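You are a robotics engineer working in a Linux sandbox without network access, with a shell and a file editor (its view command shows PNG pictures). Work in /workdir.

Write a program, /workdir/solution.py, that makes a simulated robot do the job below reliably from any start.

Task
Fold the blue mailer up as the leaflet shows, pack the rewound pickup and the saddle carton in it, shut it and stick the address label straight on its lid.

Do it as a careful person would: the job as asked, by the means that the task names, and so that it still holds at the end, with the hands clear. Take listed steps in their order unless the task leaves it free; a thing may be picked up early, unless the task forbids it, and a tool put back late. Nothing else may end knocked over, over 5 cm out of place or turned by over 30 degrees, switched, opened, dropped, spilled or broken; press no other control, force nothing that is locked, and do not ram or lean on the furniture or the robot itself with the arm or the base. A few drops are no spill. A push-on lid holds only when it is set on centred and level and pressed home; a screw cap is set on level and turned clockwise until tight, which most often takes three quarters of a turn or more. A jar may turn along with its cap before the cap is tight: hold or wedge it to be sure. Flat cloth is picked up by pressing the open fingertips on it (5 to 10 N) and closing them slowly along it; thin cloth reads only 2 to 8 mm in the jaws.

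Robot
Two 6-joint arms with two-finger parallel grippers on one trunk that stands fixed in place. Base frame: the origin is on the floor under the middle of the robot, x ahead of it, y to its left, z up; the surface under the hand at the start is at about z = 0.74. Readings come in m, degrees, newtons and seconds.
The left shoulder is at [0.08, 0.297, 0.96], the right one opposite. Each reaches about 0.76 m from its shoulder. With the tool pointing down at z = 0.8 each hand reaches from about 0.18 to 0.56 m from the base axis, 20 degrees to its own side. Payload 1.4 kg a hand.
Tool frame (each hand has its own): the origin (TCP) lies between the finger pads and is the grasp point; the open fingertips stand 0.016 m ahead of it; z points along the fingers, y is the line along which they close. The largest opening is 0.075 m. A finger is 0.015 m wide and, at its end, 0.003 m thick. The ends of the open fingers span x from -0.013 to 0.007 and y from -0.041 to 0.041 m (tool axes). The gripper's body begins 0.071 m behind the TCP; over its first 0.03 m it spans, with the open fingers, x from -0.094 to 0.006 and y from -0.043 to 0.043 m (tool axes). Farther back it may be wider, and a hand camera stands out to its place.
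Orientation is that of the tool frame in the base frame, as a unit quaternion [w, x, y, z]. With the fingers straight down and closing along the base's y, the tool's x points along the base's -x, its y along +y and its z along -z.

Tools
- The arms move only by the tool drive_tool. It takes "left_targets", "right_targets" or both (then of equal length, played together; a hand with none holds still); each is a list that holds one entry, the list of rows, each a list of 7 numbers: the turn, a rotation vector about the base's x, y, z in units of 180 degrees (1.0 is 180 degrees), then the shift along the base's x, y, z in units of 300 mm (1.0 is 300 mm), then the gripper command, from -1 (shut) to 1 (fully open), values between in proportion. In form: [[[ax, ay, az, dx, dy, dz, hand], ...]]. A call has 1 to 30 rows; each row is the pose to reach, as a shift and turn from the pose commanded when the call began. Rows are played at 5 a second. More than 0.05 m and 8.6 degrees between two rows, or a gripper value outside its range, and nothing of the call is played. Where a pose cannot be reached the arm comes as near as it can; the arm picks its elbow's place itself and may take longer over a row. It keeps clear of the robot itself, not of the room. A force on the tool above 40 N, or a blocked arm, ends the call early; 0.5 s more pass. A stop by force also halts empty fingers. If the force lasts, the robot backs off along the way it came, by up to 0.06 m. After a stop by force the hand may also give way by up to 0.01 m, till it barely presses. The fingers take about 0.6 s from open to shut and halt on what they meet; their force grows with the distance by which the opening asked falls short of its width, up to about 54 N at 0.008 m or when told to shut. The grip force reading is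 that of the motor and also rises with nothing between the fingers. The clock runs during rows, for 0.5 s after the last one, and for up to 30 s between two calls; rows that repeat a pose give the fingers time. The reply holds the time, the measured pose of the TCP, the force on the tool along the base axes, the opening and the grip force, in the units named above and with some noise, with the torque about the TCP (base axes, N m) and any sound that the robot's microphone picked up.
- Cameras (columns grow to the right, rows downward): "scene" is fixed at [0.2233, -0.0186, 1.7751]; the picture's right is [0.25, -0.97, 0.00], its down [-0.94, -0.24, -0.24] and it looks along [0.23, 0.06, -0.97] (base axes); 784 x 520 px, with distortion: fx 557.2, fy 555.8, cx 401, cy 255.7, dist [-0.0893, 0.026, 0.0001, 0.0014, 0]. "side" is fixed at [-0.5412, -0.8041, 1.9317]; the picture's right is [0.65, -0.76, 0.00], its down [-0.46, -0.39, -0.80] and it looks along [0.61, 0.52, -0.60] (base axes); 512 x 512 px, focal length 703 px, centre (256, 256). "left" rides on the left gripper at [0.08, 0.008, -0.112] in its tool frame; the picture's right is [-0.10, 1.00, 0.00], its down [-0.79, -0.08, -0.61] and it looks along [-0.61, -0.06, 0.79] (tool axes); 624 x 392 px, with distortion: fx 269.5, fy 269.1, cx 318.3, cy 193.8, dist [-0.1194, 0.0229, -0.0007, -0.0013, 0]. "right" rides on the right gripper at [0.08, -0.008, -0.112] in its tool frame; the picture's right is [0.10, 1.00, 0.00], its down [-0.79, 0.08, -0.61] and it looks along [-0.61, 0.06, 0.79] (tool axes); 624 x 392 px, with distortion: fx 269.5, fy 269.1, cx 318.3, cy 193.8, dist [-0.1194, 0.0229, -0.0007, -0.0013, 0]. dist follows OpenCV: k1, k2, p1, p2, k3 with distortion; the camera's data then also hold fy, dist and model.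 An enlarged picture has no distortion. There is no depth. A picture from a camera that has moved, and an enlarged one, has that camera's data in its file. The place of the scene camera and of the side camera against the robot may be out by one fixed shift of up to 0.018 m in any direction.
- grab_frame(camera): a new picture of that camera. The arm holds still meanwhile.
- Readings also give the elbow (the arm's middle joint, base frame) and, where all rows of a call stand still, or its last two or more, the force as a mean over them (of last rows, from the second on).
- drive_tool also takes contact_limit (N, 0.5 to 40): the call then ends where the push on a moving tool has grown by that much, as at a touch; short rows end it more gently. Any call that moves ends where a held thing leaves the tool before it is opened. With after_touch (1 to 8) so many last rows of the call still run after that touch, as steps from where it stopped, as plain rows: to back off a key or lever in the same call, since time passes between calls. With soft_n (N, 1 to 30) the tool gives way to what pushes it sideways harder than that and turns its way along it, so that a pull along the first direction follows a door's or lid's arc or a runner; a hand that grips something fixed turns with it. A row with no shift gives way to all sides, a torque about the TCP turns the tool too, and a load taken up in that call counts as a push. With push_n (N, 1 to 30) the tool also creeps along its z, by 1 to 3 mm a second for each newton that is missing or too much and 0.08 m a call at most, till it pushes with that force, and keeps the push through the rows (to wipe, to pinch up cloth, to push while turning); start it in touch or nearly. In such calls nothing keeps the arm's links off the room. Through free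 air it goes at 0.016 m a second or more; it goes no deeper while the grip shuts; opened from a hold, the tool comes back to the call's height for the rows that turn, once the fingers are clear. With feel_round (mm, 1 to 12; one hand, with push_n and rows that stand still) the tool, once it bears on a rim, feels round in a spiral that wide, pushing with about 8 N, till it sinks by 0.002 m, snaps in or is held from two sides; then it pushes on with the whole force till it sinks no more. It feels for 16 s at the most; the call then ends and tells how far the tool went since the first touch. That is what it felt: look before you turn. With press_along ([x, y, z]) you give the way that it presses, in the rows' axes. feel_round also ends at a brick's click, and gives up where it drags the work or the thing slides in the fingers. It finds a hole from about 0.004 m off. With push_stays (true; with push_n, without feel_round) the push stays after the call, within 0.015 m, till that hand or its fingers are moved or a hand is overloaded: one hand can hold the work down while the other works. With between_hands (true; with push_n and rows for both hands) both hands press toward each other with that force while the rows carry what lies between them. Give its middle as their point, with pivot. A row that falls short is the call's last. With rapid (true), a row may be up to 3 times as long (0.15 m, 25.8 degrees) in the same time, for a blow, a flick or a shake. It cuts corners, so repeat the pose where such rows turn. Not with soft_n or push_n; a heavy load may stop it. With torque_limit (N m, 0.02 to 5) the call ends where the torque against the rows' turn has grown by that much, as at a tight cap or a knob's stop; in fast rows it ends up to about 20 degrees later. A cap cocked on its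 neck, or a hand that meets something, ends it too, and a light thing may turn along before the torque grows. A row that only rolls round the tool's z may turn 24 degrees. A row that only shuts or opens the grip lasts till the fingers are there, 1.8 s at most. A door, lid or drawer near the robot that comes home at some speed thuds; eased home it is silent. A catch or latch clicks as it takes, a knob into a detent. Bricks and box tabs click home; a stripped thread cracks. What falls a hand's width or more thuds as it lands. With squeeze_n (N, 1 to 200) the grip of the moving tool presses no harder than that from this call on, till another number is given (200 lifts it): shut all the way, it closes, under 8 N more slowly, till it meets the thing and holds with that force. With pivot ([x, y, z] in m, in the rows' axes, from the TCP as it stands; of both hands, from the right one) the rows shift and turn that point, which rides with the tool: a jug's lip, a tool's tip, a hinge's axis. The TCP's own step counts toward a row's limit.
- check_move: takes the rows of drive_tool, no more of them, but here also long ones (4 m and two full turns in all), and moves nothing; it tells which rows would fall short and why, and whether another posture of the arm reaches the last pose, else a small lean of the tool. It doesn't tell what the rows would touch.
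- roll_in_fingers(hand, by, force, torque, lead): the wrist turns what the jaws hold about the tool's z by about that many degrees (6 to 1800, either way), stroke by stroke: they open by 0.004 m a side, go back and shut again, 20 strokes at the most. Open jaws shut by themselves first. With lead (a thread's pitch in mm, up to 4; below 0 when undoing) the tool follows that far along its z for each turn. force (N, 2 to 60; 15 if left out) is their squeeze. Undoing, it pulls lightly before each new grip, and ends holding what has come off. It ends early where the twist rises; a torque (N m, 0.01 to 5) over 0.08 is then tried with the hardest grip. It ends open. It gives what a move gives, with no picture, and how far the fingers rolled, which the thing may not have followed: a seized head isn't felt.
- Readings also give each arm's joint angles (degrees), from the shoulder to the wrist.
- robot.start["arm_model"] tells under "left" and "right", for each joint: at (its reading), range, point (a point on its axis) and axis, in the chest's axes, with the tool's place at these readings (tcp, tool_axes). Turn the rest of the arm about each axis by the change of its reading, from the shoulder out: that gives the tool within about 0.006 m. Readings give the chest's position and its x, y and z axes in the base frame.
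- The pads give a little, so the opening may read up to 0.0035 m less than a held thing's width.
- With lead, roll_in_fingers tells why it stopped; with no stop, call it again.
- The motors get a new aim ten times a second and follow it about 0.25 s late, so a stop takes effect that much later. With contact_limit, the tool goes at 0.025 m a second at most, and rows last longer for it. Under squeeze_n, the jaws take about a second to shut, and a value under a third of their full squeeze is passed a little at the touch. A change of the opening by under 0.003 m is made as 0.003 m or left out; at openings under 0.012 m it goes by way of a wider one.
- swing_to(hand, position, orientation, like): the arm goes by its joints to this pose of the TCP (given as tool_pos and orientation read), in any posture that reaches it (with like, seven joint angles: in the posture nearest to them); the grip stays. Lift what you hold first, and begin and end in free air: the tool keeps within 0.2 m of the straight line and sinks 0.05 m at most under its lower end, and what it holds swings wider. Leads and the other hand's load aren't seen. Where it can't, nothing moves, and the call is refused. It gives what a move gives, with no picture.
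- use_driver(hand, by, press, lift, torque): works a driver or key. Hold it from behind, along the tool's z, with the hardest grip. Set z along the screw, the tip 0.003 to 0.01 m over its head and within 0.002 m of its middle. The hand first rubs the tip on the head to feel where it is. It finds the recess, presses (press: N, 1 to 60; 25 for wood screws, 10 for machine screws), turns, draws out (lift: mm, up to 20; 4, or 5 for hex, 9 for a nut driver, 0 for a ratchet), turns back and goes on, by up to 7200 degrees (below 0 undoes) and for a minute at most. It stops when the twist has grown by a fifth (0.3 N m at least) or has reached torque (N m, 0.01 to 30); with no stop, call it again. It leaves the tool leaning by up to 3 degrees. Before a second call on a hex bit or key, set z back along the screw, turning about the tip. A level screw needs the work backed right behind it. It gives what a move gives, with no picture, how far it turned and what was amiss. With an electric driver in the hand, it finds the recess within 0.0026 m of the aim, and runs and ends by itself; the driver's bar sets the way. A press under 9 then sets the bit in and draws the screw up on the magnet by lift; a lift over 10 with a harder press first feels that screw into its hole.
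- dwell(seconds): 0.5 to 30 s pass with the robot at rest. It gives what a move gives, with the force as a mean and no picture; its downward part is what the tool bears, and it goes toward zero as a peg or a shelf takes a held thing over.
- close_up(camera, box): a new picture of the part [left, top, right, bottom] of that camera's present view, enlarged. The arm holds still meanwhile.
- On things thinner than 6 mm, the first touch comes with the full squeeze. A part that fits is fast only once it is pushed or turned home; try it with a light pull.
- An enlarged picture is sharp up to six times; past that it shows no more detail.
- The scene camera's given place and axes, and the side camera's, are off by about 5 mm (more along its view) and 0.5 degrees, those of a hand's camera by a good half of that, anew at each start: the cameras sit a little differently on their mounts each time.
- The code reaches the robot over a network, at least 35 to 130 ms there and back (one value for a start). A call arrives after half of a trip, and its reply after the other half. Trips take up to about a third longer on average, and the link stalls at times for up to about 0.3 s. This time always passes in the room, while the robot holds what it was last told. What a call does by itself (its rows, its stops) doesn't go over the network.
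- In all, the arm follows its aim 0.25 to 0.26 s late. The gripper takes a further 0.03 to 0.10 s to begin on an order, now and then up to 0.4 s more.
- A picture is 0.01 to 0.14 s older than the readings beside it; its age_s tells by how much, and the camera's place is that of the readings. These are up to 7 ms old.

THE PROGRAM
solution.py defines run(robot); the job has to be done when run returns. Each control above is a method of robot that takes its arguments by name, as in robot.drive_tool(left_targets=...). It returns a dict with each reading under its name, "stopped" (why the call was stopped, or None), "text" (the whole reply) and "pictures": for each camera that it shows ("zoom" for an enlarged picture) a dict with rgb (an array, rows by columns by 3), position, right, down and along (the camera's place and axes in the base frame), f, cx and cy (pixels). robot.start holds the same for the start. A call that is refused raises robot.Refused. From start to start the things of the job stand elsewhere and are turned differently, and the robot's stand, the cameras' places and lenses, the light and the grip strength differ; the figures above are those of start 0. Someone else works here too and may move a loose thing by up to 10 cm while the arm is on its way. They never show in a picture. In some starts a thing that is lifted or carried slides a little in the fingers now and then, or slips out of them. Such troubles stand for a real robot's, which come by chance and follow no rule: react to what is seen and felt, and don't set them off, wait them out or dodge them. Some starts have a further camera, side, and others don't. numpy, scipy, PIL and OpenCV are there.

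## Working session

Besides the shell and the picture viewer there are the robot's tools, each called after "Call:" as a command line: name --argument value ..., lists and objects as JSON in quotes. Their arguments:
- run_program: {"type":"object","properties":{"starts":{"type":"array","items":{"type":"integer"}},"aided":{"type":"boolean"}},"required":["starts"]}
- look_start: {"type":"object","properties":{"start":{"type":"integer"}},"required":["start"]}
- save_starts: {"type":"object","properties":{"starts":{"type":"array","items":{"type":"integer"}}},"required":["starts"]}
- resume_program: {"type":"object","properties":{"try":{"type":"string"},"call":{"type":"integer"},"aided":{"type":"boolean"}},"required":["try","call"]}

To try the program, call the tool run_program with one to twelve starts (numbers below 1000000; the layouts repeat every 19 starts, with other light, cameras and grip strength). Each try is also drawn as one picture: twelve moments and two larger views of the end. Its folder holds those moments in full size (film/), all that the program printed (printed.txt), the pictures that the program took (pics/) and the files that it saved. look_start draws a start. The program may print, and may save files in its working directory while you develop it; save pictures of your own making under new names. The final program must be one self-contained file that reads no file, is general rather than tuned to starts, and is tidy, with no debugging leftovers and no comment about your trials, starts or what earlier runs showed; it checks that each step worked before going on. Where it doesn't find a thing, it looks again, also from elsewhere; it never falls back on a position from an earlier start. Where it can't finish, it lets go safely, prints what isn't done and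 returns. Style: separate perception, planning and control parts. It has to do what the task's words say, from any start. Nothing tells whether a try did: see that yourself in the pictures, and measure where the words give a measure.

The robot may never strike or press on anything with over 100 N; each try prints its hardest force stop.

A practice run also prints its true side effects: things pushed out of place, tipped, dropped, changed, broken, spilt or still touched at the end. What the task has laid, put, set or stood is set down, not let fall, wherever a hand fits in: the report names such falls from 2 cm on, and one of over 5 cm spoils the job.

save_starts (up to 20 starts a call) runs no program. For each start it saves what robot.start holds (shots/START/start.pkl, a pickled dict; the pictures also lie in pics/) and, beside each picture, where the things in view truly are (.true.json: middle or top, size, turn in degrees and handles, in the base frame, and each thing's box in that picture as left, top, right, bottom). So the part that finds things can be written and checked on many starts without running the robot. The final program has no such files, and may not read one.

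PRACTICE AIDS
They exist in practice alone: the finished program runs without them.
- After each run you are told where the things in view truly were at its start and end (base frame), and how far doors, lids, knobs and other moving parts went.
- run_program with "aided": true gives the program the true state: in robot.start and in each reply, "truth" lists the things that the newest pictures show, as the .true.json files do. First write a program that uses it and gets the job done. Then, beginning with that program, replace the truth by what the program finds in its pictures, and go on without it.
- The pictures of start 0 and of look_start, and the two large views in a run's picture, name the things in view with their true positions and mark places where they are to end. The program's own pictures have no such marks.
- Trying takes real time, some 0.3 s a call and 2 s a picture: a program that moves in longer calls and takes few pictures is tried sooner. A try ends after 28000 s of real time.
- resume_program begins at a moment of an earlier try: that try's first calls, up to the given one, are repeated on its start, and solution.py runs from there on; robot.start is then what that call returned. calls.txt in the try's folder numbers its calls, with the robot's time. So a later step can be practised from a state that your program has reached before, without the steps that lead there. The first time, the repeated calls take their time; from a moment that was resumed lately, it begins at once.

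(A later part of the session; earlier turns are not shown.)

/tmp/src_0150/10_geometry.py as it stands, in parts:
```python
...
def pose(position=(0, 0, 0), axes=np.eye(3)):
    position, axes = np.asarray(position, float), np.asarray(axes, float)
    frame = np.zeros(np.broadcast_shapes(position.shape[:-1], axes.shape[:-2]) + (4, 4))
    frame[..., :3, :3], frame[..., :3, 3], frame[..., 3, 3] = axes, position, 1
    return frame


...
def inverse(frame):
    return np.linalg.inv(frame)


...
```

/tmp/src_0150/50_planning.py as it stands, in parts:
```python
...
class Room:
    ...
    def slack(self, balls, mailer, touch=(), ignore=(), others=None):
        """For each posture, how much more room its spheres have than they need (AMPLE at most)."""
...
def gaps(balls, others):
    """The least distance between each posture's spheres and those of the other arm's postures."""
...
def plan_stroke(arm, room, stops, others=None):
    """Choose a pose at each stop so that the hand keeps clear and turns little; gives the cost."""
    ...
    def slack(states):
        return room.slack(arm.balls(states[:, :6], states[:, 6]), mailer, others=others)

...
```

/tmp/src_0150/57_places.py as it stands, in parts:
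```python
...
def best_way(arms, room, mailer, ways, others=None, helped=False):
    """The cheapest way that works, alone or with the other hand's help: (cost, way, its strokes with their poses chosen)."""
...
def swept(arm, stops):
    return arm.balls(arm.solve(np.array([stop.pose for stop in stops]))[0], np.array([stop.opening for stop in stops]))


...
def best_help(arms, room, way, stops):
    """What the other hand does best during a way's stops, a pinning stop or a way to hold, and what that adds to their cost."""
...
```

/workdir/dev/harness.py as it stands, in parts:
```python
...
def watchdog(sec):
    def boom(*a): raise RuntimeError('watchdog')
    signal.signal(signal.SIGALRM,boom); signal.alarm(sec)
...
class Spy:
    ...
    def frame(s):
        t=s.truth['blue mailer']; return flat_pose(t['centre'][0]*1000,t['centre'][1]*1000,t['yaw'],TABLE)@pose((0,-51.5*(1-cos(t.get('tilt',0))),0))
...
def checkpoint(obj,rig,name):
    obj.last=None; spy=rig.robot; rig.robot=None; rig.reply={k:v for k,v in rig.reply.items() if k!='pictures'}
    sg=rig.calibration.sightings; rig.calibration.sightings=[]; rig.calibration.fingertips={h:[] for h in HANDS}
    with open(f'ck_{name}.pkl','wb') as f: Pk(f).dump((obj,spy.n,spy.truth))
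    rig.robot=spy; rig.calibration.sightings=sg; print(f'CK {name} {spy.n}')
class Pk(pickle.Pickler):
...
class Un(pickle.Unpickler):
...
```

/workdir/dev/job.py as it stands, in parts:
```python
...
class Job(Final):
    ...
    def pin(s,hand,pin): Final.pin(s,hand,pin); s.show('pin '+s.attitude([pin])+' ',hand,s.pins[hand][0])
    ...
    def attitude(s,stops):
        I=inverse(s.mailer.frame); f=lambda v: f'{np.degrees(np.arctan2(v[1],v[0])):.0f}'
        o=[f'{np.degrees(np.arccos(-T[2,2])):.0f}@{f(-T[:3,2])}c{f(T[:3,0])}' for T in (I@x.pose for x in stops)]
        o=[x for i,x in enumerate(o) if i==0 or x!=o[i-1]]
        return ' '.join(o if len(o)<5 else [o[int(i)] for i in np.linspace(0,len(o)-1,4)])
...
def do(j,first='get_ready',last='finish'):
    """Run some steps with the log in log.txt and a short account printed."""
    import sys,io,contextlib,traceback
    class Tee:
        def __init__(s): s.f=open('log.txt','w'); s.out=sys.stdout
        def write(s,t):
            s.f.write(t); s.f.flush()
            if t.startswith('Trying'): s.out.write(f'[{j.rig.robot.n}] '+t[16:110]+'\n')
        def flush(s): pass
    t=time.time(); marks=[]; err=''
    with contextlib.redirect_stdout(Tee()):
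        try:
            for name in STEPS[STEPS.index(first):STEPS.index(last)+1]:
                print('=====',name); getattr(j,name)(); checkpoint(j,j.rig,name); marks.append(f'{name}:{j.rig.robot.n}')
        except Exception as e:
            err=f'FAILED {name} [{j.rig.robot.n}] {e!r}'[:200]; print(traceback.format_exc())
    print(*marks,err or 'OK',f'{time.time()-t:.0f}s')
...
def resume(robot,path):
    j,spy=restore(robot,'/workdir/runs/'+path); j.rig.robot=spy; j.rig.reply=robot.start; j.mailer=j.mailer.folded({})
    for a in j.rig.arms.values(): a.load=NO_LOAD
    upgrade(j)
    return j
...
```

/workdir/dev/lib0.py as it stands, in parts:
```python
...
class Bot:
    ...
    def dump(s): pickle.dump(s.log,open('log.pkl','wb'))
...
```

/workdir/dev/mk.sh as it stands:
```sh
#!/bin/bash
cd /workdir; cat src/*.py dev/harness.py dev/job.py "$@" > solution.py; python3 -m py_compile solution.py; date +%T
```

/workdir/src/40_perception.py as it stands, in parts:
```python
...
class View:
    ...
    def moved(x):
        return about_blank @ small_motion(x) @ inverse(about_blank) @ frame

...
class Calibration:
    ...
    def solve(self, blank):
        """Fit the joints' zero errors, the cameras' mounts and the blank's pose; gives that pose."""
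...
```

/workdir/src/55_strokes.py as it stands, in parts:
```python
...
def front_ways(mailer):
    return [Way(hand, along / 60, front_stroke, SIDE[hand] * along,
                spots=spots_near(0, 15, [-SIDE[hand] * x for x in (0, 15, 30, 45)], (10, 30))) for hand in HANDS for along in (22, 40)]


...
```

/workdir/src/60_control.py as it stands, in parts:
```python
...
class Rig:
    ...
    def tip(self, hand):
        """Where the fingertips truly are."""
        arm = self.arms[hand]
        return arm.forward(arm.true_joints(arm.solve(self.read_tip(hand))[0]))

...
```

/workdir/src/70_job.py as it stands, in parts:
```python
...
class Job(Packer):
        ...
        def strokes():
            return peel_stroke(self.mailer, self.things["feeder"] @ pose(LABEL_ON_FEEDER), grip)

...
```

```bash
cd /workdir && cat src/55_strokes.py | head -330
```

```text
# ======================================================================================
# Planning: the strokes that fold the card
# ======================================================================================

def all_attitudes():
    """The hand's axes for every lean up to 72 degrees and every roll."""
    leans = [np.eye(3)] + [turn((cos(way), sin(way), 0), 12 * ring) for ring in range(1, 7)
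                           for way in np.arange(0, 360, 360 / (8, 12, 18, 24, 36, 36)[ring - 1])]
    return np.array([lean @ turn(Z, roll) @ DOWN for lean in leans for roll in np.arange(0, 360, 22.5)])


ATTITUDES = all_attitudes()
LEANS = np.degrees(np.arccos(-ATTITUDES[:, 2, 2]))
LIFT_OPENING = 44.0
PIN_FORCE = 22.0
LABEL_FREE, LABEL_DROOP = 71.0, 4.0
OUTER, INNER = -1, 1
TIP_BALLS = HAND_BALLS[HAND_BALLS[:, 2] > -50]


def tip_poses(mailer, point, *normals):
    """Poses of the shut fingers whose tip rests, at a point, on planes with these normals."""
    axes = mailer.frame[:3, :3] @ ATTITUDES
    return pose(point + sum((np.abs(normal @ axes) @ (6.5, 3, 0))[:, None] * normal for normal in normals), axes)


def grip_axes(panel, slope, slant, sign):
    """Axes, in the flat blank's frame, of a hand that meets a panel's free edge.

    The fingers close across a plane that rises from the crease at the slope, and slant within that plane."""
    back = turn(Z, slant) @ PANELS[panel].outward
    return turn(PANELS[panel].axis, slope) @ np.c_[np.cross(back, sign * Z), sign * Z, -back]


def grip_pose(mailer, panel, tip, slant, sign):
    """The fingers on both faces of a panel, their tips at a point of the flat blank."""
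    return mailer.panel_frames()[panel] @ pose((*tip, CARD / 2), grip_axes(panel, 0, slant, sign))


def push_stop(mailer, panel, point, force=0.0, gap=0.0, face=OUTER, finger=0, opening=0.0, touch=(), attitudes=ATTITUDES,
              flank=8.0, **more):
    """One finger (1 or -1), or both shut (0), on a face of a panel, the tip over a point of the flat blank.

    Where the finger leans past the panel's edge, its flank bears on that edge instead, which is avoided beyond some millimetres."""
    frame, outline, axes = mailer.panel_frames()[panel], PANELS[panel], mailer.frame[:3, :3] @ attitudes
    centres, radii = np.split(TIP_BALLS[finger * TIP_BALLS[:, 1] >= 0], [3], 1)
    balls = centres @ np.swapaxes(frame[:3, :3].T @ axes, 1, 2)
    beside = np.maximum(((balls[..., :2] + point) @ outline.normals.T - outline.limits).max(-1), 0)
    reach = np.sqrt(np.maximum(radii.T ** 2 - beside ** 2, 0))
    depths = np.where((reach > 0) | (radii.T < 1.6), reach - face * balls[..., 2], -np.inf)
    depth = depths.max(1)
    heights = CARD / 2 + face * (CARD / 2 + gap + depth)
    places = apply(frame, np.c_[np.tile(point, (len(depth), 1)), heights]) - finger * opening / 2 * axes[:, :, 1]
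    stop = Stop(pose(places, axes), mailer, opening, -face * force * frame[:3, 2], (panel, *touch), **more)
    stop.cost += 1.7 * (1 + attitudes[:, 2, 2]) + ((depth - depths[:, radii[:, 0] < 2].max(1)) / flank) ** 2
    return stop


def bent(mailer, shares, slope):
    """The mailer with a chain of creases bent further, each by its share, until the last panel has a slope."""
    more = max(slope - sum(mailer.angles[name] for name in shares), 0)
    return mailer.folded({name: mailer.angles[name] + share * more for name, share in shares.items()})


def pad_stop(mailer, panel, shares, point, lean, slant, sign, below=0.0, beyond=0.0, press=0.0, lift=0.0,
             opening=LIFT_OPENING, speed=30):
    """The end of the outer finger's pad at a point of a panel's underside, or below it or farther in."""
    frame = mailer.panel_frames()[panel]
    along = -frame[:3, :3] @ PANELS[panel].outward
    axes = mailer.frame[:3, :3] @ grip_axes(panel, 90 - lean, slant, sign)
    at = apply(frame, (*point, 0)) + beyond * along - below * Z
    at[2] = max(at[2], mailer.frame[2, 3] + 3 * sin(lean) + 6 * abs(sin(slant)))
    return Stop(pose(at + sign * axes[:, 1] * opening / 2, axes), mailer, opening, press * along + lift * frame[:3, 2],
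                ("table", *shares), speed=speed)


def pry_stroke(mailer, panel, edge, shares, slope, slant, sign):
    """Press a finger's pad against a cut edge that lies on the table and draw it up by friction."""
    def stop(state, **more):
        return pad_stop(state, panel, shares, edge, 7, slant, sign, **more)

    stops = [stop(mailer, below=-22, beyond=-6, speed=50), stop(mailer, below=9, beyond=-6, lift=-3.5),
             stop(mailer, below=9, beyond=5, press=7, lift=-3.5), stop(mailer, below=9, beyond=5, press=7, lift=-3)]
    stops += [stop(bent(mailer, shares, part * slope), beyond=5, press=7, lift=1.5 + part, speed=10 + 15 * part) for part in (0.1, 0.3, 0.5, 0.75, 1)]
    raised = stops[-1].mailer
    stops.append(stop(raised, beyond=-10, speed=60))
    stops[-1].mailer = mailer.sprung_back({name: raised.angles[name] for name in shares})
    return stops[:4], stops[4:-1], stops[-1:]


def scoop_stroke(mailer, panel, edge, tip, shares, slope, slant, sign):
    """Bring a finger under the edge of a panel that stands a little off the table, slide in and grip it."""
    def stop(state, lean, slanted, point=edge, **more):
        return pad_stop(state, panel, shares, point, lean, slanted * slant, sign, **more)

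    stops = [stop(mailer, 12, 0.3, below=-20, beyond=-9, speed=50), stop(mailer, 12, 0.3, below=9, beyond=-9, lift=-1.5),
             stop(mailer, 12, 0.3, below=9, beyond=2, press=4.5, lift=-1.5)]
    for part in (0.4, 0.55, 0.7, 0.85, 1):
        stops.append(stop(bent(mailer, shares, part * slope), 12 + (78 - slope) * (part - 0.25) / 0.75, part,
                          below=4, beyond=4 * part + 2, press=5 - 3 * part, lift=1))
    state = stops[-1].mailer
    stops.append(stop(state, 90 - slope, 1, tip, opening=16))
    stops[-1].ignore = (panel,)
    return stops + [Stop(grip_pose(state, panel, tip, slant, sign), state, 0, touch=("table", *shares), ignore=(panel,), speed=25)]


def hold_down(mailer, wall, angle, opening):
    """The force with which a hand that turns a wall has to keep the base on the table."""
    return -Z * (0 if opening else 0.7 + mailer.torque(wall, angle) / 80)


def ear_grip(mailer, wall, side, tip, slant, sign):
    """Makes the stops of a hand that holds a wall's ear; the ear may be bent to any angle that leaves it room."""
    s, w, ear = SIDE[side], 1 if wall == "back" else -1, f"{side} {wall} ear"

    def stop(angle, opening=0.0, back=0.0, bends=np.arange(0, 61, 7.5), speed=45):
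        bends = np.array([bend for bend in bends if 43.5 * sin(bend - 4) * -cos(angle) < 3.5 * sin(angle)] or [0])
        poses = [grip_pose(mailer.folded({wall: angle, ear: bend}), ear, (s * tip[0], w * tip[1]), s * w * slant, sign)
                 @ pose(-back * Z) for bend in bends]
        return Stop(poses, mailer.folded({wall: angle}), opening, hold_down(mailer, wall, angle, opening),
                    ("table", wall, f"{side} wing"), (ear,), bends ** 2 / 2500, speed)
    return stop


def turn_and_leave(stop, mailer, wall, ear, first, top):
    """Turn a gripped wall to an angle; then back to where it will rest, and let go."""
    rested = mailer.sprung_back({wall: top}, held=True)
    rest, bend = rested.angles[wall], mailer.angles[ear] / 2
    there = [stop(angle) for angle in np.linspace(first, top, 2 + int((top - first) / 13))[1:-1]] + [stop(top, bends=[-6 if top < 120 else 0])]
    back = [stop(angle, speed=60) for angle in np.linspace(top, rest, 5)[1:]]
    for part, share in zip(back, (0.75, 0.5, 0.25, 0)):
        part.force = share * there[-1].force - (1 - share) * 0.7 * Z
    leave = [stop(rest, 26, away, np.maximum(bend + np.array([-15, -7, 0, 7]), 0), 60) for away in (0, 22, 45)]
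    leave[-1].mailer = rested
    return there, back + leave


def raise_stroke(mailer, wall, side, top, tip, slope, slant, sign):
    """Scoop up an ear and turn its wall up by it: the stops to take hold, to turn, and to leave."""
    s, w, ear = SIDE[side], 1 if wall == "back" else -1, f"{side} {wall} ear"
    take = scoop_stroke(mailer, ear, (s * 127.5, w * 76), (s * tip[0], w * tip[1]), {ear: 1}, slope, s * w * slant, sign)
    mailer = mailer.sprung_back({ear: slope})
    return take, *turn_and_leave(ear_grip(mailer, wall, side, tip, slant, sign), mailer, wall, ear, mailer.angles[wall], top)


def regrip_stroke(mailer, wall, side, top, tip, ahead, slant, sign):
    """Grip the ear of a half-raised wall, the hand some degrees ahead of the wall, and turn the wall on."""
    ear, stop = f"{side} {wall} ear", ear_grip(mailer, wall, side, tip, slant, sign)
    first, bends = mailer.angles[wall] + ahead, np.maximum(mailer.angles[ear] + np.array([-15, -7, 0, 7]), 0)
    take = [stop(first, opening, away, bends) for opening, away in ((48, 45), (48, 22), (48, 0), (0, 0))]
    for part in take[:-1]:
        part.mailer = mailer
        part.poses[:, :3, 3] += stop(mailer.angles[wall], bends=bends[:1]).pose[:3, 3] - take[-1].pose[:3, 3]
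    return take, *turn_and_leave(stop, mailer, wall, ear, first, top)


def edge_hold_stroke(mailer, panel, angle, tip, depth, slant, sign, press):
    """Grip a raised panel, which brings its crease to an angle, just to have a hold on the mailer."""
    def stop(opening, away, state, press=0.0):
        axes = grip_pose(held, panel, tip, slant, sign)[:3, :3]
        return Stop(pose(grip_pose(state, panel, tip, slant, sign)[:3, 3], axes) @ pose(-away * Z), state, opening,
                    -Z * press, ("table", "tuck", *(name for name in PANELS if PANELS[name].parent == panel)), (panel,))

    held = mailer.folded({panel: angle})
    opened = [stop(44, part * depth, mailer) for part in (0, 0.5, 1)]
    return opened[::-1] + [stop(0, 0, held)], [stop(0, 0, held, press)], [stop(0, 0, held)] + opened


def tipped(mailer, tilt=None):
    """The mailer rocked back until it lies on its lid, with its base and front wall in the air; or part of the way."""
    back = mailer.angles["back"] - (0 if mailer.angles["base"] > 10 else 3)
    return mailer.folded({"back": back, "base": back if tilt is None else tilt})


def tip_stroke(mailer, along):
    """Press the half-raised lid down to the table, where it stays."""
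    def press(share, gap=0.0):
        return push_stop(tipped(mailer, share * tipped(mailer).angles["base"]), "lid", (along, 135), gap=gap, face=INNER, speed=45,
                         touch=("table", "back"))
    return [press(0, 14), press(0)], [press(share) for share in (0.3, 0.6, 0.9)], [press(1, 25)]


def lay_stroke(mailer, along, first, top, slant, sign):
    """Grip the front wall of the tipped mailer, the fingers at some slope, and lay the base down with that wall upright."""
    def stop(tilt, slope, opening=0.0, away=0.0, state=None):
        held = mailer.folded({"base": tilt, "front": slope - tilt})
        grip = grip_pose(held, "front", (along, -91), slant, sign)
        grip[:3, 3] = grip_pose(state or held, "front", (along, -91), slant, sign)[:3, 3]
        return Stop(grip @ pose(-away * Z), state or held, opening, -Z * (0 if opening else 0.5 + (slope - tilt) / 40),
                    ("table", "front", *EARS["front"]), () if opening else ("front",), speed=60)

    mailer = tipped(mailer)
    tilt, rested = mailer.angles["base"], mailer.sprung_back({"front": top}).folded({"base": 0, "back": mailer.angles["back"] + 3})
    take = [stop(tilt, first, opening, away, mailer) for opening, away in ((56, 42), (56, 20), (56, 0), (0, 0))]
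    there = [stop(tilt * (1 - share), first + share * (top - first)) for share in (0.25, 0.5, 0.75, 1)]
    return take, there, [stop(0, 76), stop(0, 76, 50, 0, rested), stop(0, 76, 50, 30, rested)]


def front_stroke(mailer, along):
    """Push the half-raised front wall right over."""
    def push(angle, load=1.0, gap=0.0, reach=46):
        return push_stop(mailer.folded({"front": angle}), "front", (along, -HALF_DEPTH - reach), load * mailer.torque("front", angle) / reach,
                         gap, touch=EARS["front"], speed=45)

    now, rest = mailer.angles["front"], mailer.sprung_back({"front": FULL_FOLD}, held=True).angles["front"]
    there = [push(angle) for angle in (60, 76, 92, 108, 124, 137, 147) if angle > now + 4]
    return [push(now, 0, 12), push(now, 0)], there, [push(130, 0.6), push(112, 0.3), push(95, 0), push(rest, 0, 10)]


def ear_stroke(mailer, wall, side):
    """Push the ear of a raised wall right round; low down, and dragging it down so that the wall stays up."""
    s, w, ear = SIDE[side], 1 if wall == "back" else -1, f"{side} {wall} ear"

    def push(angle, load=0.0, gap=0.0, drag=0.0):
        state = mailer.folded({ear: angle, wall: mailer.angles[wall] + drag * max(84 - mailer.angles[wall], 0)})
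        stop = push_stop(state, ear, (s * 117, w * (69 - 6 * drag)), load * mailer.torque(ear, angle) / 37, gap, touch=("table", "base"), flank=1.0, speed=55)
        stop.force[2] -= 1.2 * drag * (load > 0)
        return stop

    now = mailer.angles[ear]
    course = ((25, 2, 0), (50, 2, 0), (75, 1.5, 0.3), (100, 1, 0.7), (120, 1, 1), (138, 0.7, 1), (152, 0.5, 1))
    there = [push(angle, load, 0, drag) for angle, load, drag in course if angle > now + 5]
    return [push(now, 0, 13), push(now)], there, [push(130, 0.5, 0, 1), push(105, 0.1, 0, 1), push(88, 0, 3, 1), push(88, 0, 14)]


def side_creases(side):
    return [f"{side} {part}" for part in ("outer", "top", "inner")]


def side_parts(side):
    return [*side_creases(side), f"{side} front ear", f"{side} back ear"]


def flap_stop(mailer, side, sign, part, reach, wall, hem, lean, opening=0.0, inward=0.0, up=0.0, gap=0.0, speed=35):
    """The inner finger on a side flap's inner wall, or the outer finger on its outer wall; the fingers close across the creases."""
    s, (outer, top, inner), panel = SIDE[side], side_creases(side), f"{side} {part}"
    ears = [f"{side} {wall} ear" for wall in EARS]
    angles = {outer: wall, top: min(hem, 90), inner: hem - 90} | dict.fromkeys(ears, wall)
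    state = mailer.folded({name: max(angle, mailer.angles[name]) for name, angle in angles.items()})
    attitudes = np.array([grip_axes(outer, 90 - lean, s * slant, sign) for slant in range(-40, 11, 10)])
    stop = push_stop(state, panel, (PANELS[panel].hinge[0] + s * reach, 0), 0, gap, OUTER, sign if panel == inner else -sign, opening,
                     ("table", outer, top, inner), attitudes, speed=speed, ignore=(outer, top, inner, *ears) if panel == outer else ())
    stop.force = mailer.direction(-s * inward, 0, up)
    return stop


def stand_stroke(mailer, side, sign):
    """Get a finger under a side flap and lift it, close to its creases, until its outer wall stands."""
    outer, top, inner = side_creases(side)
    stop = functools.partial(flap_stop, mailer if mailer.rise(inner) > 6 else mailer.folded({top: 24}), side, sign, "inner")
    take = [stop(72, 0, 0, 56, gap=14), stop(44, 0, 0, 58, gap=2)]
    there = [stop(*row) for row in ((33, 10, 36, 58, 0, 0.5, 1), (21, 22, 42, 60, 0, 1, 1), (13, 40, 45, 60, 0, 2, 0.5),
                                    (13, 62, 48, 60, 0, 2, 0), (13, 78, 50, 60, 0, 2, -0.5), (13, 90, 52, 60, 0, 2, -1))]
    return take, there, [stop(13, 70, 40, 60, speed=60), stop(13, 48, 30, 60, gap=12, speed=60)]


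def roll_stroke(mailer, side, sign):
    """Back a side flap's outer wall with one finger, curl the flap over the ears with the other, and pinch it home."""
    stop = functools.partial(flap_stop, mailer, side, sign)
    take = [stop("inner", 13, 0, 0, 60, gap=12), stop("inner", 13, 0, 0, 60)]
    lift = [stop("inner", 13, 64, 42, 60, 12, 1.5, -0.5), stop("inner", 13, 80, 48, 60, 34, 2, -1)]
    curl = [stop("outer", *row) for row in ((37, 90, 50, 60, 40, 2.5, -1), (37, 90, 67, 48, 44, 2.5, -2), (37, 90, 85, 32, 46, 2.5, -2),
                                            (37, 90, 104, 16, 46, 2, -3), (35, 90, 122, 0, 42, 0, -3), (28, 90, 145, 0, 31, -1, -3),
                                            (27, 90, 165, 0, 20, 0, 2), (27, 90, 180, 0, 10, 0, 2))]
    leave = [stop("outer", 25, 90, 180, 0, 22, gap=6.5) for _ in range(2)]
    leave[1].poses = pose(62 * Z) @ leave[1].poses
    return take, lift + curl, leave


def brace_stroke(mailer, side, lean, swing):
    """Lay the slanting edges of the open fingers on both ears of one side and press them down, which stands the walls upright."""
    s = SIDE[side]
    axes = mailer.frame[:3, :3] @ turn(Z, swing) @ turn(Y, s * lean) @ turn(Z, 90 - 90 * s) @ DOWN

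    def stop(share, force, up=0.0, speed=30):
        state = mailer.folded({wall: mailer.angles[wall] + share * (91 - mailer.angles[wall]) for wall in EARS})
        front, back = (apply(state.panel_frames()[f"{side} {wall} ear"], (s * 116, w * 98.3, CARD / 2)) for wall, w in zip(EARS, (-1, 1)))
        opening = np.clip((back - front) @ mailer.direction(0, 1) - 8, 0, FULL_OPENING)
        return Stop(pose((front + back) / 2 + up * Z + axes @ (15, 0, 9), axes), state, opening, -force * Z,
                    ignore=[f"{side} {wall} ear" for wall in EARS], speed=speed)

    return [stop(0, 0, 18), stop(0, 3)], [stop(0, 7), stop(0.5, 9), stop(1, 12)], [stop(1, 0, 4), stop(1, 0, 25, 60)]


def tuck_stroke(mailer, along):
    """Push the tuck over while the other hand holds the lid; not too far, since its spring is what keeps the lid shut."""
    def push(angle, load=1.0, gap=0.0, reach=39):
        return push_stop(mailer.folded({"tuck": angle}), "tuck", (along, LID_END + reach), load * mailer.torque("tuck", angle) / reach,
                         gap, touch=("lid",), flank=3.0, speed=55)

    now, rest = mailer.angles["tuck"], mailer.sprung_back({"tuck": 124}, held=True).angles["tuck"]
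    there = [push(angle) for angle in (15, 32, 50, 68, 86, 105, 124) if angle > now + 4]
    return [push(now, 0, 13), push(now, 0)], there, [push(105, 0.6), push(86, 0.3), push(rest, 0), push(rest, 0, 14)]


def wing_stroke(mailer, side):
    """Push a wing of the upright lid right round, low down so that the lid gives little."""
    wing = f"{side} wing"

    def push(angle, load=0.0, gap=0.0, lid=0.0):
        state = mailer.folded({wing: angle, "lid": mailer.angles["lid"] + lid})
        return push_stop(state, wing, (SIDE[side] * 109, 155), load * mailer.torque(wing, angle) / 37, gap, touch=("lid",), flank=2.0, speed=55)

    now = mailer.angles[wing]
    course = ((22, 1, 5), (45, 1, 8), (70, 1, 5), (95, 1, 0), (118, 1, -3), (138, 1, -4), (155, 1, -5))
    there = [push(angle, load, 0, lid) for angle, load, lid in course if angle > now + 5]
    return [push(now, 0, 13), push(now)], there, [push(132, 0.5), push(108, 0.1), push(88, 0, 3), push(88, 0, 14)]


def shut_stroke(mailer, leaning, slant, sign):
    """Wedge lid and tuck between the fingers, lower them until the tuck is behind the front wall, and press the lid home."""
    def stop(lid, lean, depth, opening, press=0.0, down=0.0, gap=0.0):
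        frame = mailer.folded({"lid": lid}).panel_frames()["lid"]
        behind, across = apply(frame, (0, LID_END - depth, -gap)), mailer.direction(0, -cos(leaning * lean), -sin(leaning * lean))
        _, along, inside = apply(inverse(frame), behind + opening * across) - (0, LID_END, CARD)
        tuck = np.clip(np.degrees(np.arctan2(inside, along)), min(mailer.angles["tuck"], 90), 180) if inside > 0 else 90
        back = turn(across, slant) @ np.cross(across, mailer.direction(1, 0))
        axes = np.c_[np.cross(back, sign * across), sign * across, -back]
        return Stop(pose(behind + across * opening / 2 + 6 * abs(sin(slant)) * back, axes), mailer.folded({"lid": lid, "tuck": tuck}),
                    opening, press * frame[:3, 2] - down * Z, ("lid", "tuck", "front"), speed=32, toward=frame[:3, 2])

    now = mailer.angles["lid"]
    take = [stop(now, now / 2, *row) for row in ((-36, 47, 0, 0, 6), (-10, 47, 0, 1, 5), (12, 45, 0, 2, 3), (28, 41, 0, 3))]
    lower = [stop(*row) for row in ((14, 6, 31, 40, 2, 3.5), (28, 14, 33, 39, 3, 2.5), (42, 22, 34, 38, 3, 1), (56, 29, 35, 37, 3), (68, 34, 35, 36, 3), (76, 36, 35, 36, 3))
             if row[0] > now + 5]
    home = [stop(*row) for row in ((76, 22, 34, 42, 3), (78, 8, 31, 52, 3), (84, 0, 28, 60, 3), (96, 0, 26, 60, 8))]
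    return take, lower + home, [stop(90, 0, 26, 60), stop(90, 0, 26, 60, gap=25)]


def spots_near(x, y, xs, ys):
```

```bash
cd /workdir && sed -n 330,600p src/55_strokes.py; cat dev/harness.py
```

```text
def spots_near(x, y, xs, ys):
    """Places to hold the card down, each with a cost for its distance from the best."""
    return [(a, b, np.hypot(a - x, b - y) / 30) for a in xs for b in ys]


def ear_spots(wall, side):
    s, w = SIDE[side], 1 if wall == "back" else -1
    return spots_near(-s * 10, w * 10, [-s * x for x in (10, 35, 50)], [w * y for y in (-15, 10)])


def far_spots(side):
    return spots_near(-SIDE[side] * 45, 0, [-SIDE[side] * x for x in (25, 45, 60)], (-18, 0, 18))


def pry_ways(mailer, panel):
    """Ways to lift an ear or a side flap that lies on the table, so that it stays a little off it."""
    side, part = panel.split()[:2]
    s = SIDE[side]
    if part in EARS:
        edges, shares, slope, spots = [(s * 127.5, 76 if part == "back" else -76)], {panel: 1}, 42, ear_spots(part, side)
    else:
        edges, shares, slope, spots = [(s * 204.3, y) for y in (-22, 22)], dict(zip(side_creases(side), (0.08, 0.7, 0.22))), 64, far_spots(side)
    return [Way(side, abs(slant) / 10, pry_stroke, panel, edge, shares, slope, slant, sign, spots=spots)
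            for edge in edges for slant in (0, 20, -20) for sign in (1, -1)]


def raise_ways(mailer):
    return [Way(hand, (100 - top) / 10, raise_stroke, "back", hand, top, (109, 88), 45, slant, SIDE[hand],
                spots=ear_spots("back", hand), lifts=f"{hand} back ear")
            for hand in HANDS for top in (100, 88) for slant in (31, 34)]


def tip_ways(mailer):
    return [Way(hand, 0, tip_stroke, SIDE[hand] * 45) for hand in HANDS]


def lay_ways(mailer):
    return [Way(hand, (first - 60) / 25 + (100 - top) / 40 + slant / 40, lay_stroke, SIDE[hand] * 32, first, top, SIDE[hand] * slant, sign)
            for hand in HANDS for first in (60, 76) for top in (100, 90) for slant in (0, 22) for sign in (1, -1)]


def front_ways(mailer):
    return [Way(hand, along / 60, front_stroke, SIDE[hand] * along,
                spots=spots_near(0, 15, [-SIDE[hand] * x for x in (0, 15, 30, 45)], (10, 30))) for hand in HANDS for along in (22, 40)]


def overfold_ways(mailer):
    return [Way(hand, ahead / 25 + mailer.angles[f"{OTHER[hand]} back ear"] / 10, regrip_stroke, "back", hand, 143, (111, 85), ahead, slant, -SIDE[hand],
                spots=spots_near(-SIDE[hand] * 120, 0, [-SIDE[hand] * x for x in (120, 135, 165)], (-30, 0)))
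            for hand in HANDS for ahead in (12, 22) for slant in (55, 59)]


def ear_ways(mailer, wall, side):
    return [Way(side, 0, ear_stroke, wall, side, spots=far_spots(side))]


def stand_ways(mailer, side):
    return [Way(side, 0, stand_stroke, side, sign, spots=far_spots(side), lifts=f"{side} inner") for sign in (1, -1)]


def roll_ways(mailer, side):
    """The first side is rolled with the walls braced upright; after that they stand, and the box is held by its front wall."""
    holds = front_hold_ways(mailer, OTHER[side], 10) if mailer.angles[f"{OTHER[side]} inner"] > 70 else brace_ways(mailer, OTHER[side])
    return [Way(side, 0, roll_stroke, side, sign, holds=holds) for sign in (1, -1)]


def front_hold_ways(mailer, hand, press=0.7):
    return [Way(hand, 0.3 + abs(slant - 20) / 50, edge_hold_stroke, "front", np.clip(mailer.angles["front"], 76, 89), (SIDE[hand] * 30, -93), 42,
                SIDE[hand] * slant, sign, press) for slant in (0, 22, 38) for sign in (1, -1)]


def brace_ways(mailer, side):
    return [Way(side, abs(lean - 42) / 8 + abs(swing) / 15, brace_stroke, side, lean, swing) for lean in (42, 34) for swing in (0, 15, -15, 28, -28)]


def tuck_ways(mailer):
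    return [Way(hand, along / 60, tuck_stroke, SIDE[hand] * along, holds=lid_hold_ways(mailer, OTHER[hand]), pushes=True) for hand in HANDS for along in (10, 35)]


def lid_hold_ways(mailer, hand):
    """The lid is gripped across a flat wing, the fingers slanting so that their heel stays clear of the tuck."""
    s = SIDE[hand]
    return [Way(hand, abs(slant - 56) / 40, edge_hold_stroke, "lid", max(mailer.angles["lid"], 0), (s * 59, 155), 70, -s * slant, sign, 3)
            for slant, sign in ((40, -s), (52, -s), (64, -s), (74, s), (82, s))]


def wing_ways(mailer, side):
    return [Way(side, 0, wing_stroke, side, holds=front_hold_ways(mailer, OTHER[side], 12), pushes=True)]


def shut_ways(mailer):
    return [Way(hand, abs(slant) / 15 + 4 * (1 - leaning), shut_stroke, leaning, slant, sign, pushes=True)
            for hand in HANDS for leaning in (1, 0.8) for slant in (0, 15, -15) for sign in (1, -1)]


def ear_hold_stroke(mailer, wall, side, slant, sign):
    """Scoop up the ear of a flat wall just to have a hold on the mailer."""
    take = raise_stroke(mailer, wall, side, 0, (105, 80), 45, slant, sign)[0]
    held = take[-1]
    leave = [Stop(held.pose @ pose(-away * Z), held.mailer, 18, touch=held.touch, ignore=held.ignore) for away in (0, 20, 45)]
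    leave[-1].mailer = mailer.sprung_back({f"{side} {wall} ear": 45})
    return take, [], leave


def holding_ways(mailer):
    """Ways to take hold of the mailer in order to slide it."""
    ways = []
    for hand, (wall, angle) in itertools.product(HANDS, ((wall, mailer.angles[wall]) for wall in EARS)):
        s = SIDE[hand]
        if angle < 12:
            ways += [Way(hand, 3 + abs(slant) / 30, ear_hold_stroke, wall, hand, slant, s, spots=ear_spots(wall, hand), lifts=f"{hand} {wall} ear")
                     for slant in (0, 20, -15)]
        elif wall == "front" and angle > 40:
            ways += front_hold_ways(mailer, hand)
    return ways


def carry(stop, goal):
    """Stops that slide the mailer to another place while the hand holds it as at this stop."""
    start = stop.mailer.frame
    count = int(np.ceil(np.linalg.norm((goal - start)[:2, 3]) / 50 + np.linalg.norm(turn_between(start, goal)) / 14 - 0.01))
    return [stop.at(blend(start, goal, (i + 1) / count)) for i in range(count)]


def thing_stop(mailer, name, frame, pitch, roll, apart, up, opening, speed=55):
    """The fingers across a thing's width, or some way above that."""
    grip = pose((0, 0, 6), turn(Y, pitch) @ turn(Z, roll) @ DOWN)
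    stop = Stop(pose(up * Z) @ frame @ grip, mailer, min(SIZES[name][1] + opening, 72), speed=speed,
                touch=("table", "base", "front", "back", "lid", "tuck"), ignore=(name,))
    stop.apart = apart
    return stop


def pick_stroke(mailer, name, start, pitch, roll):
    stop = functools.partial(thing_stop, mailer, name, start, pitch, roll, True)
    return [stop(55, 30), stop(25, 30), stop(0, 30, 40), stop(0, -7, 30)], [stop(22, -7)], []


def transfer_stroke(mailer, name, start, pitch, roll, goal):
    """Grip a thing; lift it and lower it at a goal, from over the box's walls if that is where it goes; and leave it."""
    in_box = np.linalg.norm(goal[:3, 3] - mailer.point(0, 0)) < 60
    take, lift, _ = pick_stroke(mailer, name, start, pitch, roll)
    stop, high = functools.partial(thing_stop, mailer, name, goal, pitch, roll, not in_box), 72 if in_box else 22
    return take, lift + [stop(high, -7), stop(high / 2, -7), stop(8, -7), stop(-1, -7, 20)], [stop(0, 4, 20), stop(35, 4), stop(75, 4)]


def pick_ways(name, start):
    return [Way(hand, abs(pitch) / 30, pick_stroke, name, start, pitch, roll) for hand in HANDS for roll in (0, 180) for pitch in (0, 14, -14, 26, -26)]


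def transfer_ways(picks, goals):
    """Ways to take a thing to one of some (pose, cost) goals after one of some ways to pick it up."""
    return [Way(pick.hand, pick.cost + cost, transfer_stroke, *pick.details, goal @ pose(axes=turn(Z, flip)))
            for pick in picks for goal, cost in goals for flip in (0, 180)]


def berths(mailer, name):
    """Where a thing is set down in the box, as (pose, cost); tilted a little for the hand to clear the lid."""
    rows = {"carton": ((19, 17), (19, 23)), "pickup": ((-15, 4), (-13, 8))}[name]
    return [(mailer.frame @ pose((0, y, CARD + SIZES[name][1] / 2 * sin(tilt)), turn(X, tilt)), i / 2) for i, (y, tilt) in enumerate(rows)]


def label_stop(mailer, label, grip, tip, opening=0.0, away=0.0, speed=40):
    """The fingers, at a slope and a slant, on the near end of a label; their tips at a point in the frame where it lies."""
    slope, slant, sign = grip
    across = turn(X, -slope) @ Z
    back = turn(across, slant) @ turn(X, -slope) @ -Y
    axes = np.c_[np.cross(back, sign * across), sign * across, -back]
    return Stop(label @ pose(tip + (away + 6 * abs(sin(slant))) * back, axes), mailer, opening, touch=("lid",), ignore=("feeder",), speed=speed)


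def peel_stroke(mailer, label, grip):
    """Grip the end of the label that overhangs the feeder, and peel the label off."""
    def stop(lifted, *more, up=0.0):
        stop = label_stop(mailer, label, grip, (0, lifted - 40, up) - (lifted - 16) * turn(X, -grip[0]) @ Y, *more)
        stop.apart = True
        return stop

    return [stop(25, 52, 45), stop(25, 52, 20), stop(25, 52), stop(25, 0, 0, 25)], [stop(45), stop(65), stop(80)], [stop(80, up=45)]


def hanging_label(grip, up):
    """The pose, in the mailer's frame, of the held label with its far end some way above where that is to be stuck."""
    return pose(np.add(LABEL_ON_LID, (0, 40, up)), turn(X, -grip[0] - LABEL_DROOP)) @ pose(-40 * Y)


def stick_stroke(mailer, grip, amiss=np.eye(4)):
    """Set the far end of the held label on the lid, lower the rest about it, and draw the fingers out.

    Amiss is how the label hangs off its expected place, in the mailer's frame."""
    def stop(slope, *more, up=0.0):
        chord = LABEL_FREE * (1 - 0.1 * np.radians(hanging - slope) ** 2)
        return label_stop(mailer, mailer.frame @ inverse(amiss) @ pose(LABEL_ON_LID), grip, (0, 40, up) - chord * turn(X, -slope) @ Y, *more)

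    hanging = grip[0] + LABEL_DROOP
    there = [stop(slope) for slope in np.linspace(hanging, 12, 5)]
    return [stop(hanging, up=30), stop(hanging, up=6)], there, [stop(12, 8, away) for away in (0, 14, 28, 50)]


def press_stroke(mailer, spots, pitch, roll):
    """Press on the lid at some spots (x, y, the fingers' opening), one after the other."""
    def stop(x, y, opening, up, force=0.0):
        axes = turn(X, pitch) @ turn(Z, roll) @ DOWN
        return Stop(mailer.frame @ pose((x, y, LID_TOP + up + 6 * abs(sin(pitch))), axes), shut, opening, -force * Z, ("lid", "tuck"), speed=60)

    shut = mailer.folded({"lid": 91, "tuck": 89})
    presses = [stop(*spot, *press) for spot in spots for press in ((9,), (0, 4), (0, 10), (0, 10), (9,))]
    return [stop(*spots[0], 60)], presses, [stop(*spots[-1], 60)]


def peel_ways(label):
    return [Way("right", abs(slope - 42) / 10 + abs(slant) / 20, peel_stroke, label, (slope, slant, sign))
            for slope in (36, 45, 54) for slant in (0, 20, -20) for sign in (1, -1)]


def stick_ways(mailer, peels):
    return [Way("right", peel.cost, stick_stroke, peel.details[1], spots=spots_near(20, 18, (5, 20), (10, 25))) for peel in peels]


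def press_ways(mailer, spots):
    return [Way(hand, abs(pitch) / 20 + (hand == "right"), press_stroke, spots, pitch, roll) for hand in HANDS for pitch in (0, 15, 28) for roll in (90, -90)]


def lying_flat(mailer):
    return [name for name in PANELS if abs(mailer.panel_frames()[name][2, 2]) > 0.995]


def pin_stop(mailer, spots, aside=0.0):
    """The stop of a hand that holds the card down, at best leaning aside (along X) by some degrees; spots are (x, y, cost)."""
    steep = LEANS < 50
    leaning = 2.7 * ((ATTITUDES[steep, :2, 2] + (sin(aside), 0)) ** 2).sum(1) * (3 if aside else 1)
    cost = np.concatenate([leaning + extra for _, _, extra in spots])
    poses = np.concatenate([tip_poses(mailer, mailer.point(x, y, LID_TOP if mailer.angles["lid"] > 80 else CARD), Z)[steep] for x, y, _ in spots])
    return Stop(poses, mailer, 0, -PIN_FORCE * Z, ("table", *lying_flat(mailer)), cost=cost, speed=30)


def plan_pin(arm, room, stop, states, others):
    """Choose a pinning pose that is clear of the other arm and of the mailer in all its states."""
    order = np.argsort(stop.cost)
    best = np.inf
    for first in range(0, len(order), 400):
        chosen = order[first:first + 400]
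        if stop.cost[chosen[0]] > best:
            break
        cost = rate(arm, room, stop, chosen, others)
        for state in states:
            chosen, cost = chosen[np.isfinite(cost)], cost[np.isfinite(cost)]
            later = Stop(stop.poses, state, stop.opening, touch=stop.touch, cost=stop.cost)
            cost = np.maximum(cost, rate(arm, room, later, chosen, None))
        if cost.min(initial=np.inf) < best:
            best, stop.pose = cost.min(), stop.poses[chosen[cost.argmin()]]
    return best


# ---------------- dev harness
import signal, pickle, os, time, json
np.set_printoptions(precision=1, suppress=True, linewidth=200)
def watchdog(sec):
    def boom(*a): raise RuntimeError('watchdog')
    signal.signal(signal.SIGALRM,boom); signal.alarm(sec)
SHORT={n:''.join(w[0] for w in n.split()) if ' ' in n else n for n in PANELS}
def truth_name(n):
    return n.replace('blue mailer ','').replace('wall top','top').replace(' wall','').replace('lid wing','wing').replace(' flap','')
class Spy:
    def __init__(s,robot):
        s.robot=robot; s.start=robot.start; s.n=0; s.truth={}; s.fresh=set(); s.take(robot.start); s.Refused=getattr(robot,'Refused',Exception); s.hist=[]
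    def take(s,r):
        if 'truth' in r:
            s.fresh=set()
            for t in r['truth']: s.truth[truth_name(t['name'])]=t; s.fresh.add(truth_name(t['name']))
    def __getattr__(s,k):
        f=getattr(s.robot,k)
        def call(**kw):
            r=f(**kw); s.n+=1; s.take(r)
            if k!='check_move':
                extra=[l for l in r['text'].split('\n') if not l.startswith(('time','left_','right_','chest','left joints','right joints','taken','stops so far')) and 'f, cx' not in l]
                if r['stopped'] or extra: print(f'  !![{s.n}]',r['stopped'],[e[:170] for e in extra])
            return r
        return call
    def frame(s):
        t=s.truth['blue mailer']; return flat_pose(t['centre'][0]*1000,t['centre'][1]*1000,t['yaw'],TABLE)@pose((0,-51.5*(1-cos(t.get('tilt',0))),0))
    def angles(s): return {k:t['now'] for k,t in s.truth.items() if 'now' in t and k in CREASES}
def rep(rig,M,tag=''):
    s=rig.robot; I=inverse(M); o=f'[{s.n}] {tag:9s}'
    for h in HANDS:
        t=rig.tip(h)
        if t[2,3]<880: o+=f' {h[0]}{np.round((I@t)[:3,3]).astype(int)}e{I[:3,:3]@(t-rig.aim(h))[:3,3]}F{I[:3,:3]@rig.force(h)}'.replace('  ',' ')
    if 'blue mailer' in s.truth:
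        m=s.truth['blue mailer']; o+=f' M{np.round(apply(I,np.array(m["centre"])*1000)).astype(int)}y{wrap(m["yaw"]-yaw_of(M)):.0f}t{m["tilt"]}'
    print(o,' '.join(f'{SHORT[k]}{"=" if k in s.fresh else "~"}{a:.0f}' for k,a in s.angles().items() if abs(a)>0.9))
def save(view,name): cv2.imwrite(name+'.jpg',view.rgb[:,:,::-1])
def checkpoint(obj,rig,name):
    obj.last=None; spy=rig.robot; rig.robot=None; rig.reply={k:v for k,v in rig.reply.items() if k!='pictures'}
    sg=rig.calibration.sightings; rig.calibration.sightings=[]; rig.calibration.fingertips={h:[] for h in HANDS}
    with open(f'ck_{name}.pkl','wb') as f: Pk(f).dump((obj,spy.n,spy.truth))
    rig.robot=spy; rig.calibration.sightings=sg; print(f'CK {name} {spy.n}')
class Pk(pickle.Pickler):
    def persistent_id(s,o):
        if isinstance(o,type) and globals().get(o.__name__) is o and o.__module__ not in ('builtins',) and not o.__module__.startswith(('scipy','numpy')): return o.__name__
    def reducer_override(s,o):
        c=type(o)
        if globals().get(c.__name__) is c and not c.__module__.startswith(('scipy','numpy','builtins')):
            import copyreg; return copyreg._reconstructor,(c,object,None),o.__dict__
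        return NotImplemented
class Un(pickle.Unpickler):
    def persistent_load(s,n): return globals()[n]
def restore(robot,path):
    obj,n,truth=Un(open(path,'rb')).load(); spy=Spy(robot); spy.n=n; spy.truth=truth|spy.truth; return obj,spy
def tool(M,p,lean,cam):
    z=-unit(lean); x=np.asarray(cam,float); x=unit(x-z*(x@z))
    return M@pose(p,np.c_[x,np.cross(z,x),z])
```

```bash
cd /workdir && python3 - <<'E'
import re
s=open('dev/job.py').read()
s=s.replace("""            err=f'FAILED {name} [{j.rig.robot.n}] {e!r}'[:200]; print(traceback.format_exc())""","""            err=f'FAILED {name} [{j.rig.robot.n}] {e!r}'[:200]; print(''.join(traceback.format_exc().splitlines(1)[-9:])); checkpoint(j,j.rig,'fail')""")
s+='''
_plan_route=plan_route
def plan_route(*a):
    t=time.time()
    try: return _plan_route(*a)
    except Trouble:
        with open(f'route_{int(time.time())%10000}.pkl','wb') as f: Pk(f).dump(a)
        raise
    finally:
        if time.time()-t>3: print(f'route took {time.time()-t:.0f}s')
'''
open('dev/job.py','w').write(s)
E
cat > dev/off.py <<'E'
# offline use: from off import *
import os,glob
_src=''.join(open(f).read() for f in sorted(glob.glob('/workdir/src/*.py'))+['/workdir/dev/harness.py','/workdir/dev/job.py'])
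exec(compile(_src,'all','exec'),globals())
def load(path):
    o=Un(open('/workdir/runs/'+path,'rb')).load()
    return o
def job(path):
    j,n,truth=load(path); j.truth=truth; return j
E
cat > /tmp/a.py <<'E'
import sys; sys.path.insert(0,'/workdir/dev')
from off import *
j=job('079_start3/ck_93.pkl')
arms=j.rig.arms
c,way,st=best_way(arms,j.room,j.mailer,front_ways(j.mailer),helped=True)
stops=sum(st,[]); c2,pin=best_help(arms,j.room,way,stops)
print(c,way.hand,way.details,c2,j.attitude(stops),j.attitude([pin]),(inverse(j.mailer.frame)@pin.pose)[:3,3])
others=swept(arms['right'],[pin])
print(plan_stroke(arms['left'],j.room,stops,others), j.attitude(stops))
for s in stops:
    b=swept(arms['left'],[s]); print(gaps(b,others), j.room.slack(b,s.mailer,s.touch,s.ignore), j.room.slack(b,s.mailer), arms['left'].solve(s.pose)[1])
t=time.time()
try: r=plan_route(arms['left'],j.room,j.mailer,(j.rig.tip('left'),0),(stops[0].pose,0),others); print(len(r))
except Trouble as e: print(e)
print(time.time()-t)
E
python3 /tmp/a.py
```

```text
1.7329987276224021 left (-22,) 0.8042906682625827 24@-90c180 36@-90c180 12@-0c-0 [ 0. 30.  4.]
0.6578404353215144 24@-90c180 36@-90c180
[50.6] [11.2] [7.] 56.65914989223883
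[38.] [1.2] [-3.] 56.92357353826796
[29.9] [1.2] [-3.] 57.087321440801034
[54.6] [3.5] [-2.1] 46.135203201116965
[42.] [6.2] [-2.1] 46.71504682730583
[32.3] [8.4] [-2.1] 47.31245084515584
[26.9] [10.1] [-2.1] 47.87018481820263
[22.2] [10.9] [-2.1] 48.25753248043269
[20.3] [11.] [-2.1] 48.49544911652845
[25.1] [10.5] [-2.1] 48.058061084765356
[30.5] [8.9] [-2.1] 47.45780336215447
[40.] [6.6] [-2.1] 46.827441427347225
[61.9] [11.5] [7.9] 45.80971147201731
128
0.1961984634399414
```

View /workdir/runs/079_start3/film.png

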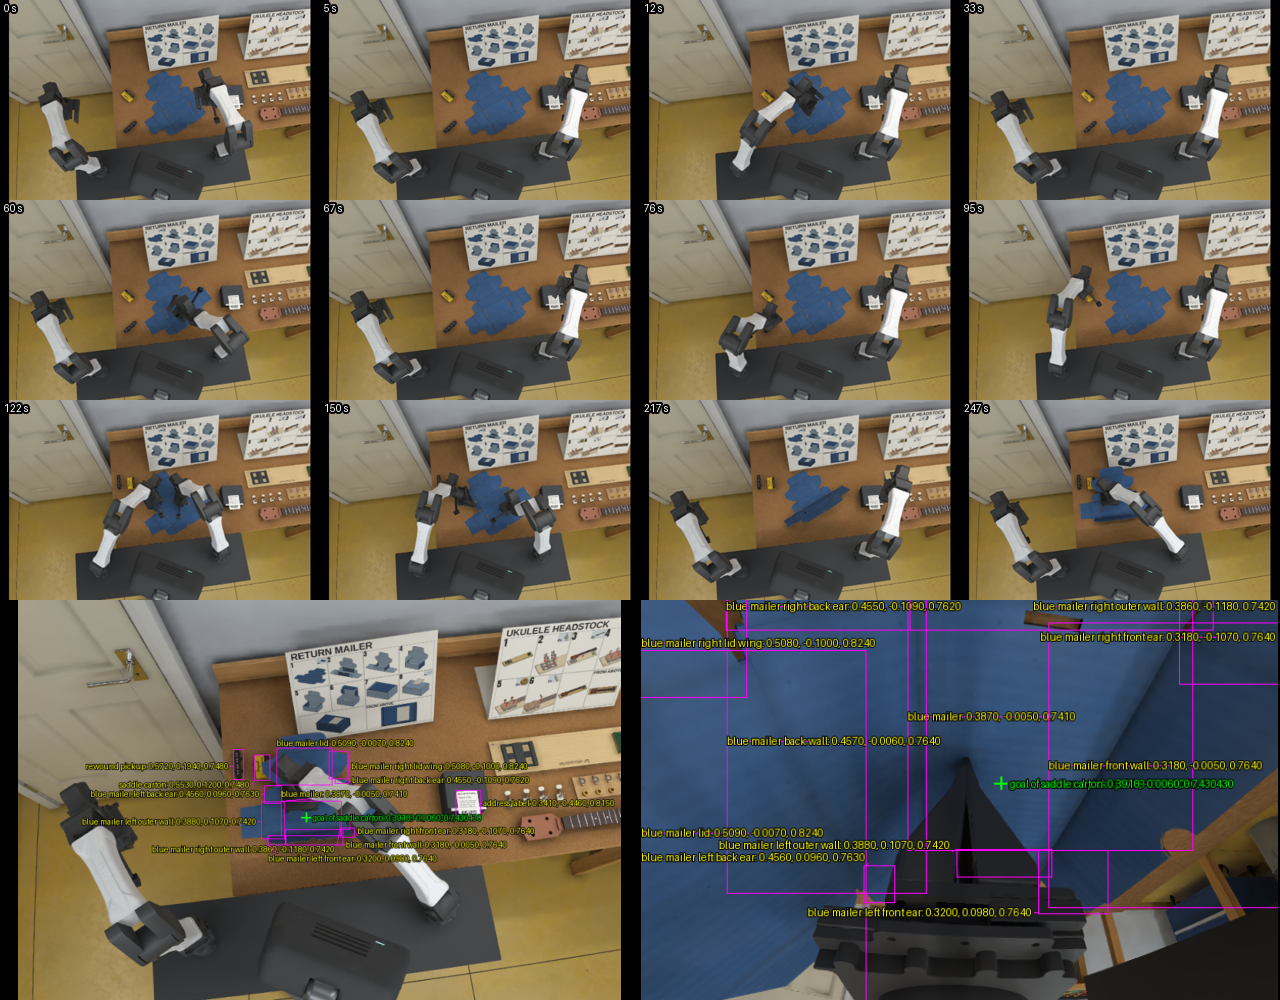

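```bash
cd /workdir && cat >> /tmp/a.py <<'E'
j.mailer=j.mailer.moved(pose((2,-1,0))@j.mailer.frame)
for dy in (-5,-8,-10):
  p=copy.copy(pin); p.pose=j.mailer.frame@pose((2,dy,-3))@inverse(j.mailer.frame)@pin.pose
  others=swept(arms['right'],[p])
  stops=sum(way.strokes(j.mailer),[])
  print(plan_stroke(arms['left'],j.room,stops,others), j.attitude(stops))
  s=stops[0]; b=swept(arms['left'],[s]); print(gaps(b,others), j.room.slack(b,s.mailer,s.touch,s.ignore), j.room.slack(b,s.mailer), arms['left'].solve(s.pose))
  t=time.time()
  try: r=plan_route(arms['left'],j.room,j.mailer,(j.rig.tip('left'),0),(stops[0].pose,0),others); print(len(r))
  except Trouble as e: print(e)
  print(time.time()-t)
E
python3 /tmp/a.py | tail -12; sed -n '/^96\|^95\|^94/p' runs/079_start3/calls.txt | cut -c1-200
```

```text
0.7812662124633789 24@-120c157 36@-110c158 24@-120c157
[67.2] [8.1] [6.2] (array([ 1.1,  0.5,  2.2,  0.1,  1.8, -0.9]), array(47.2))
129
0.5325603485107422
0.8009815216064453 24@-90c180 36@-90c180 48@-90c180 36@-90c180
[45.] [11.2] [7.] (array([ 1.1,  0.6,  2. ,  0.4,  1.9, -0.5]), array(56.7))
128
0.25730204582214355
0.810478137089656 24@-90c180 36@-90c180 48@-90c180 36@-90c180
[44.1] [11.2] [7.] (array([ 1.1,  0.6,  2. ,  0.4,  1.9, -0.5]), array(56.7))
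131
0.2616119384765625
94 242.7 s drive_tool
95 242.7 s grab_frame
96 247.1 s drive_tool
```

```bash
cd /workdir && cat > dev/r.py <<'E'
def run(robot):
    watchdog(2400); j=resume(robot,'079_start3/ck_93.pkl'); do(j,'raise_walls')
E
dev/mk.sh dev/r.py
```

```text
01:55:16
```

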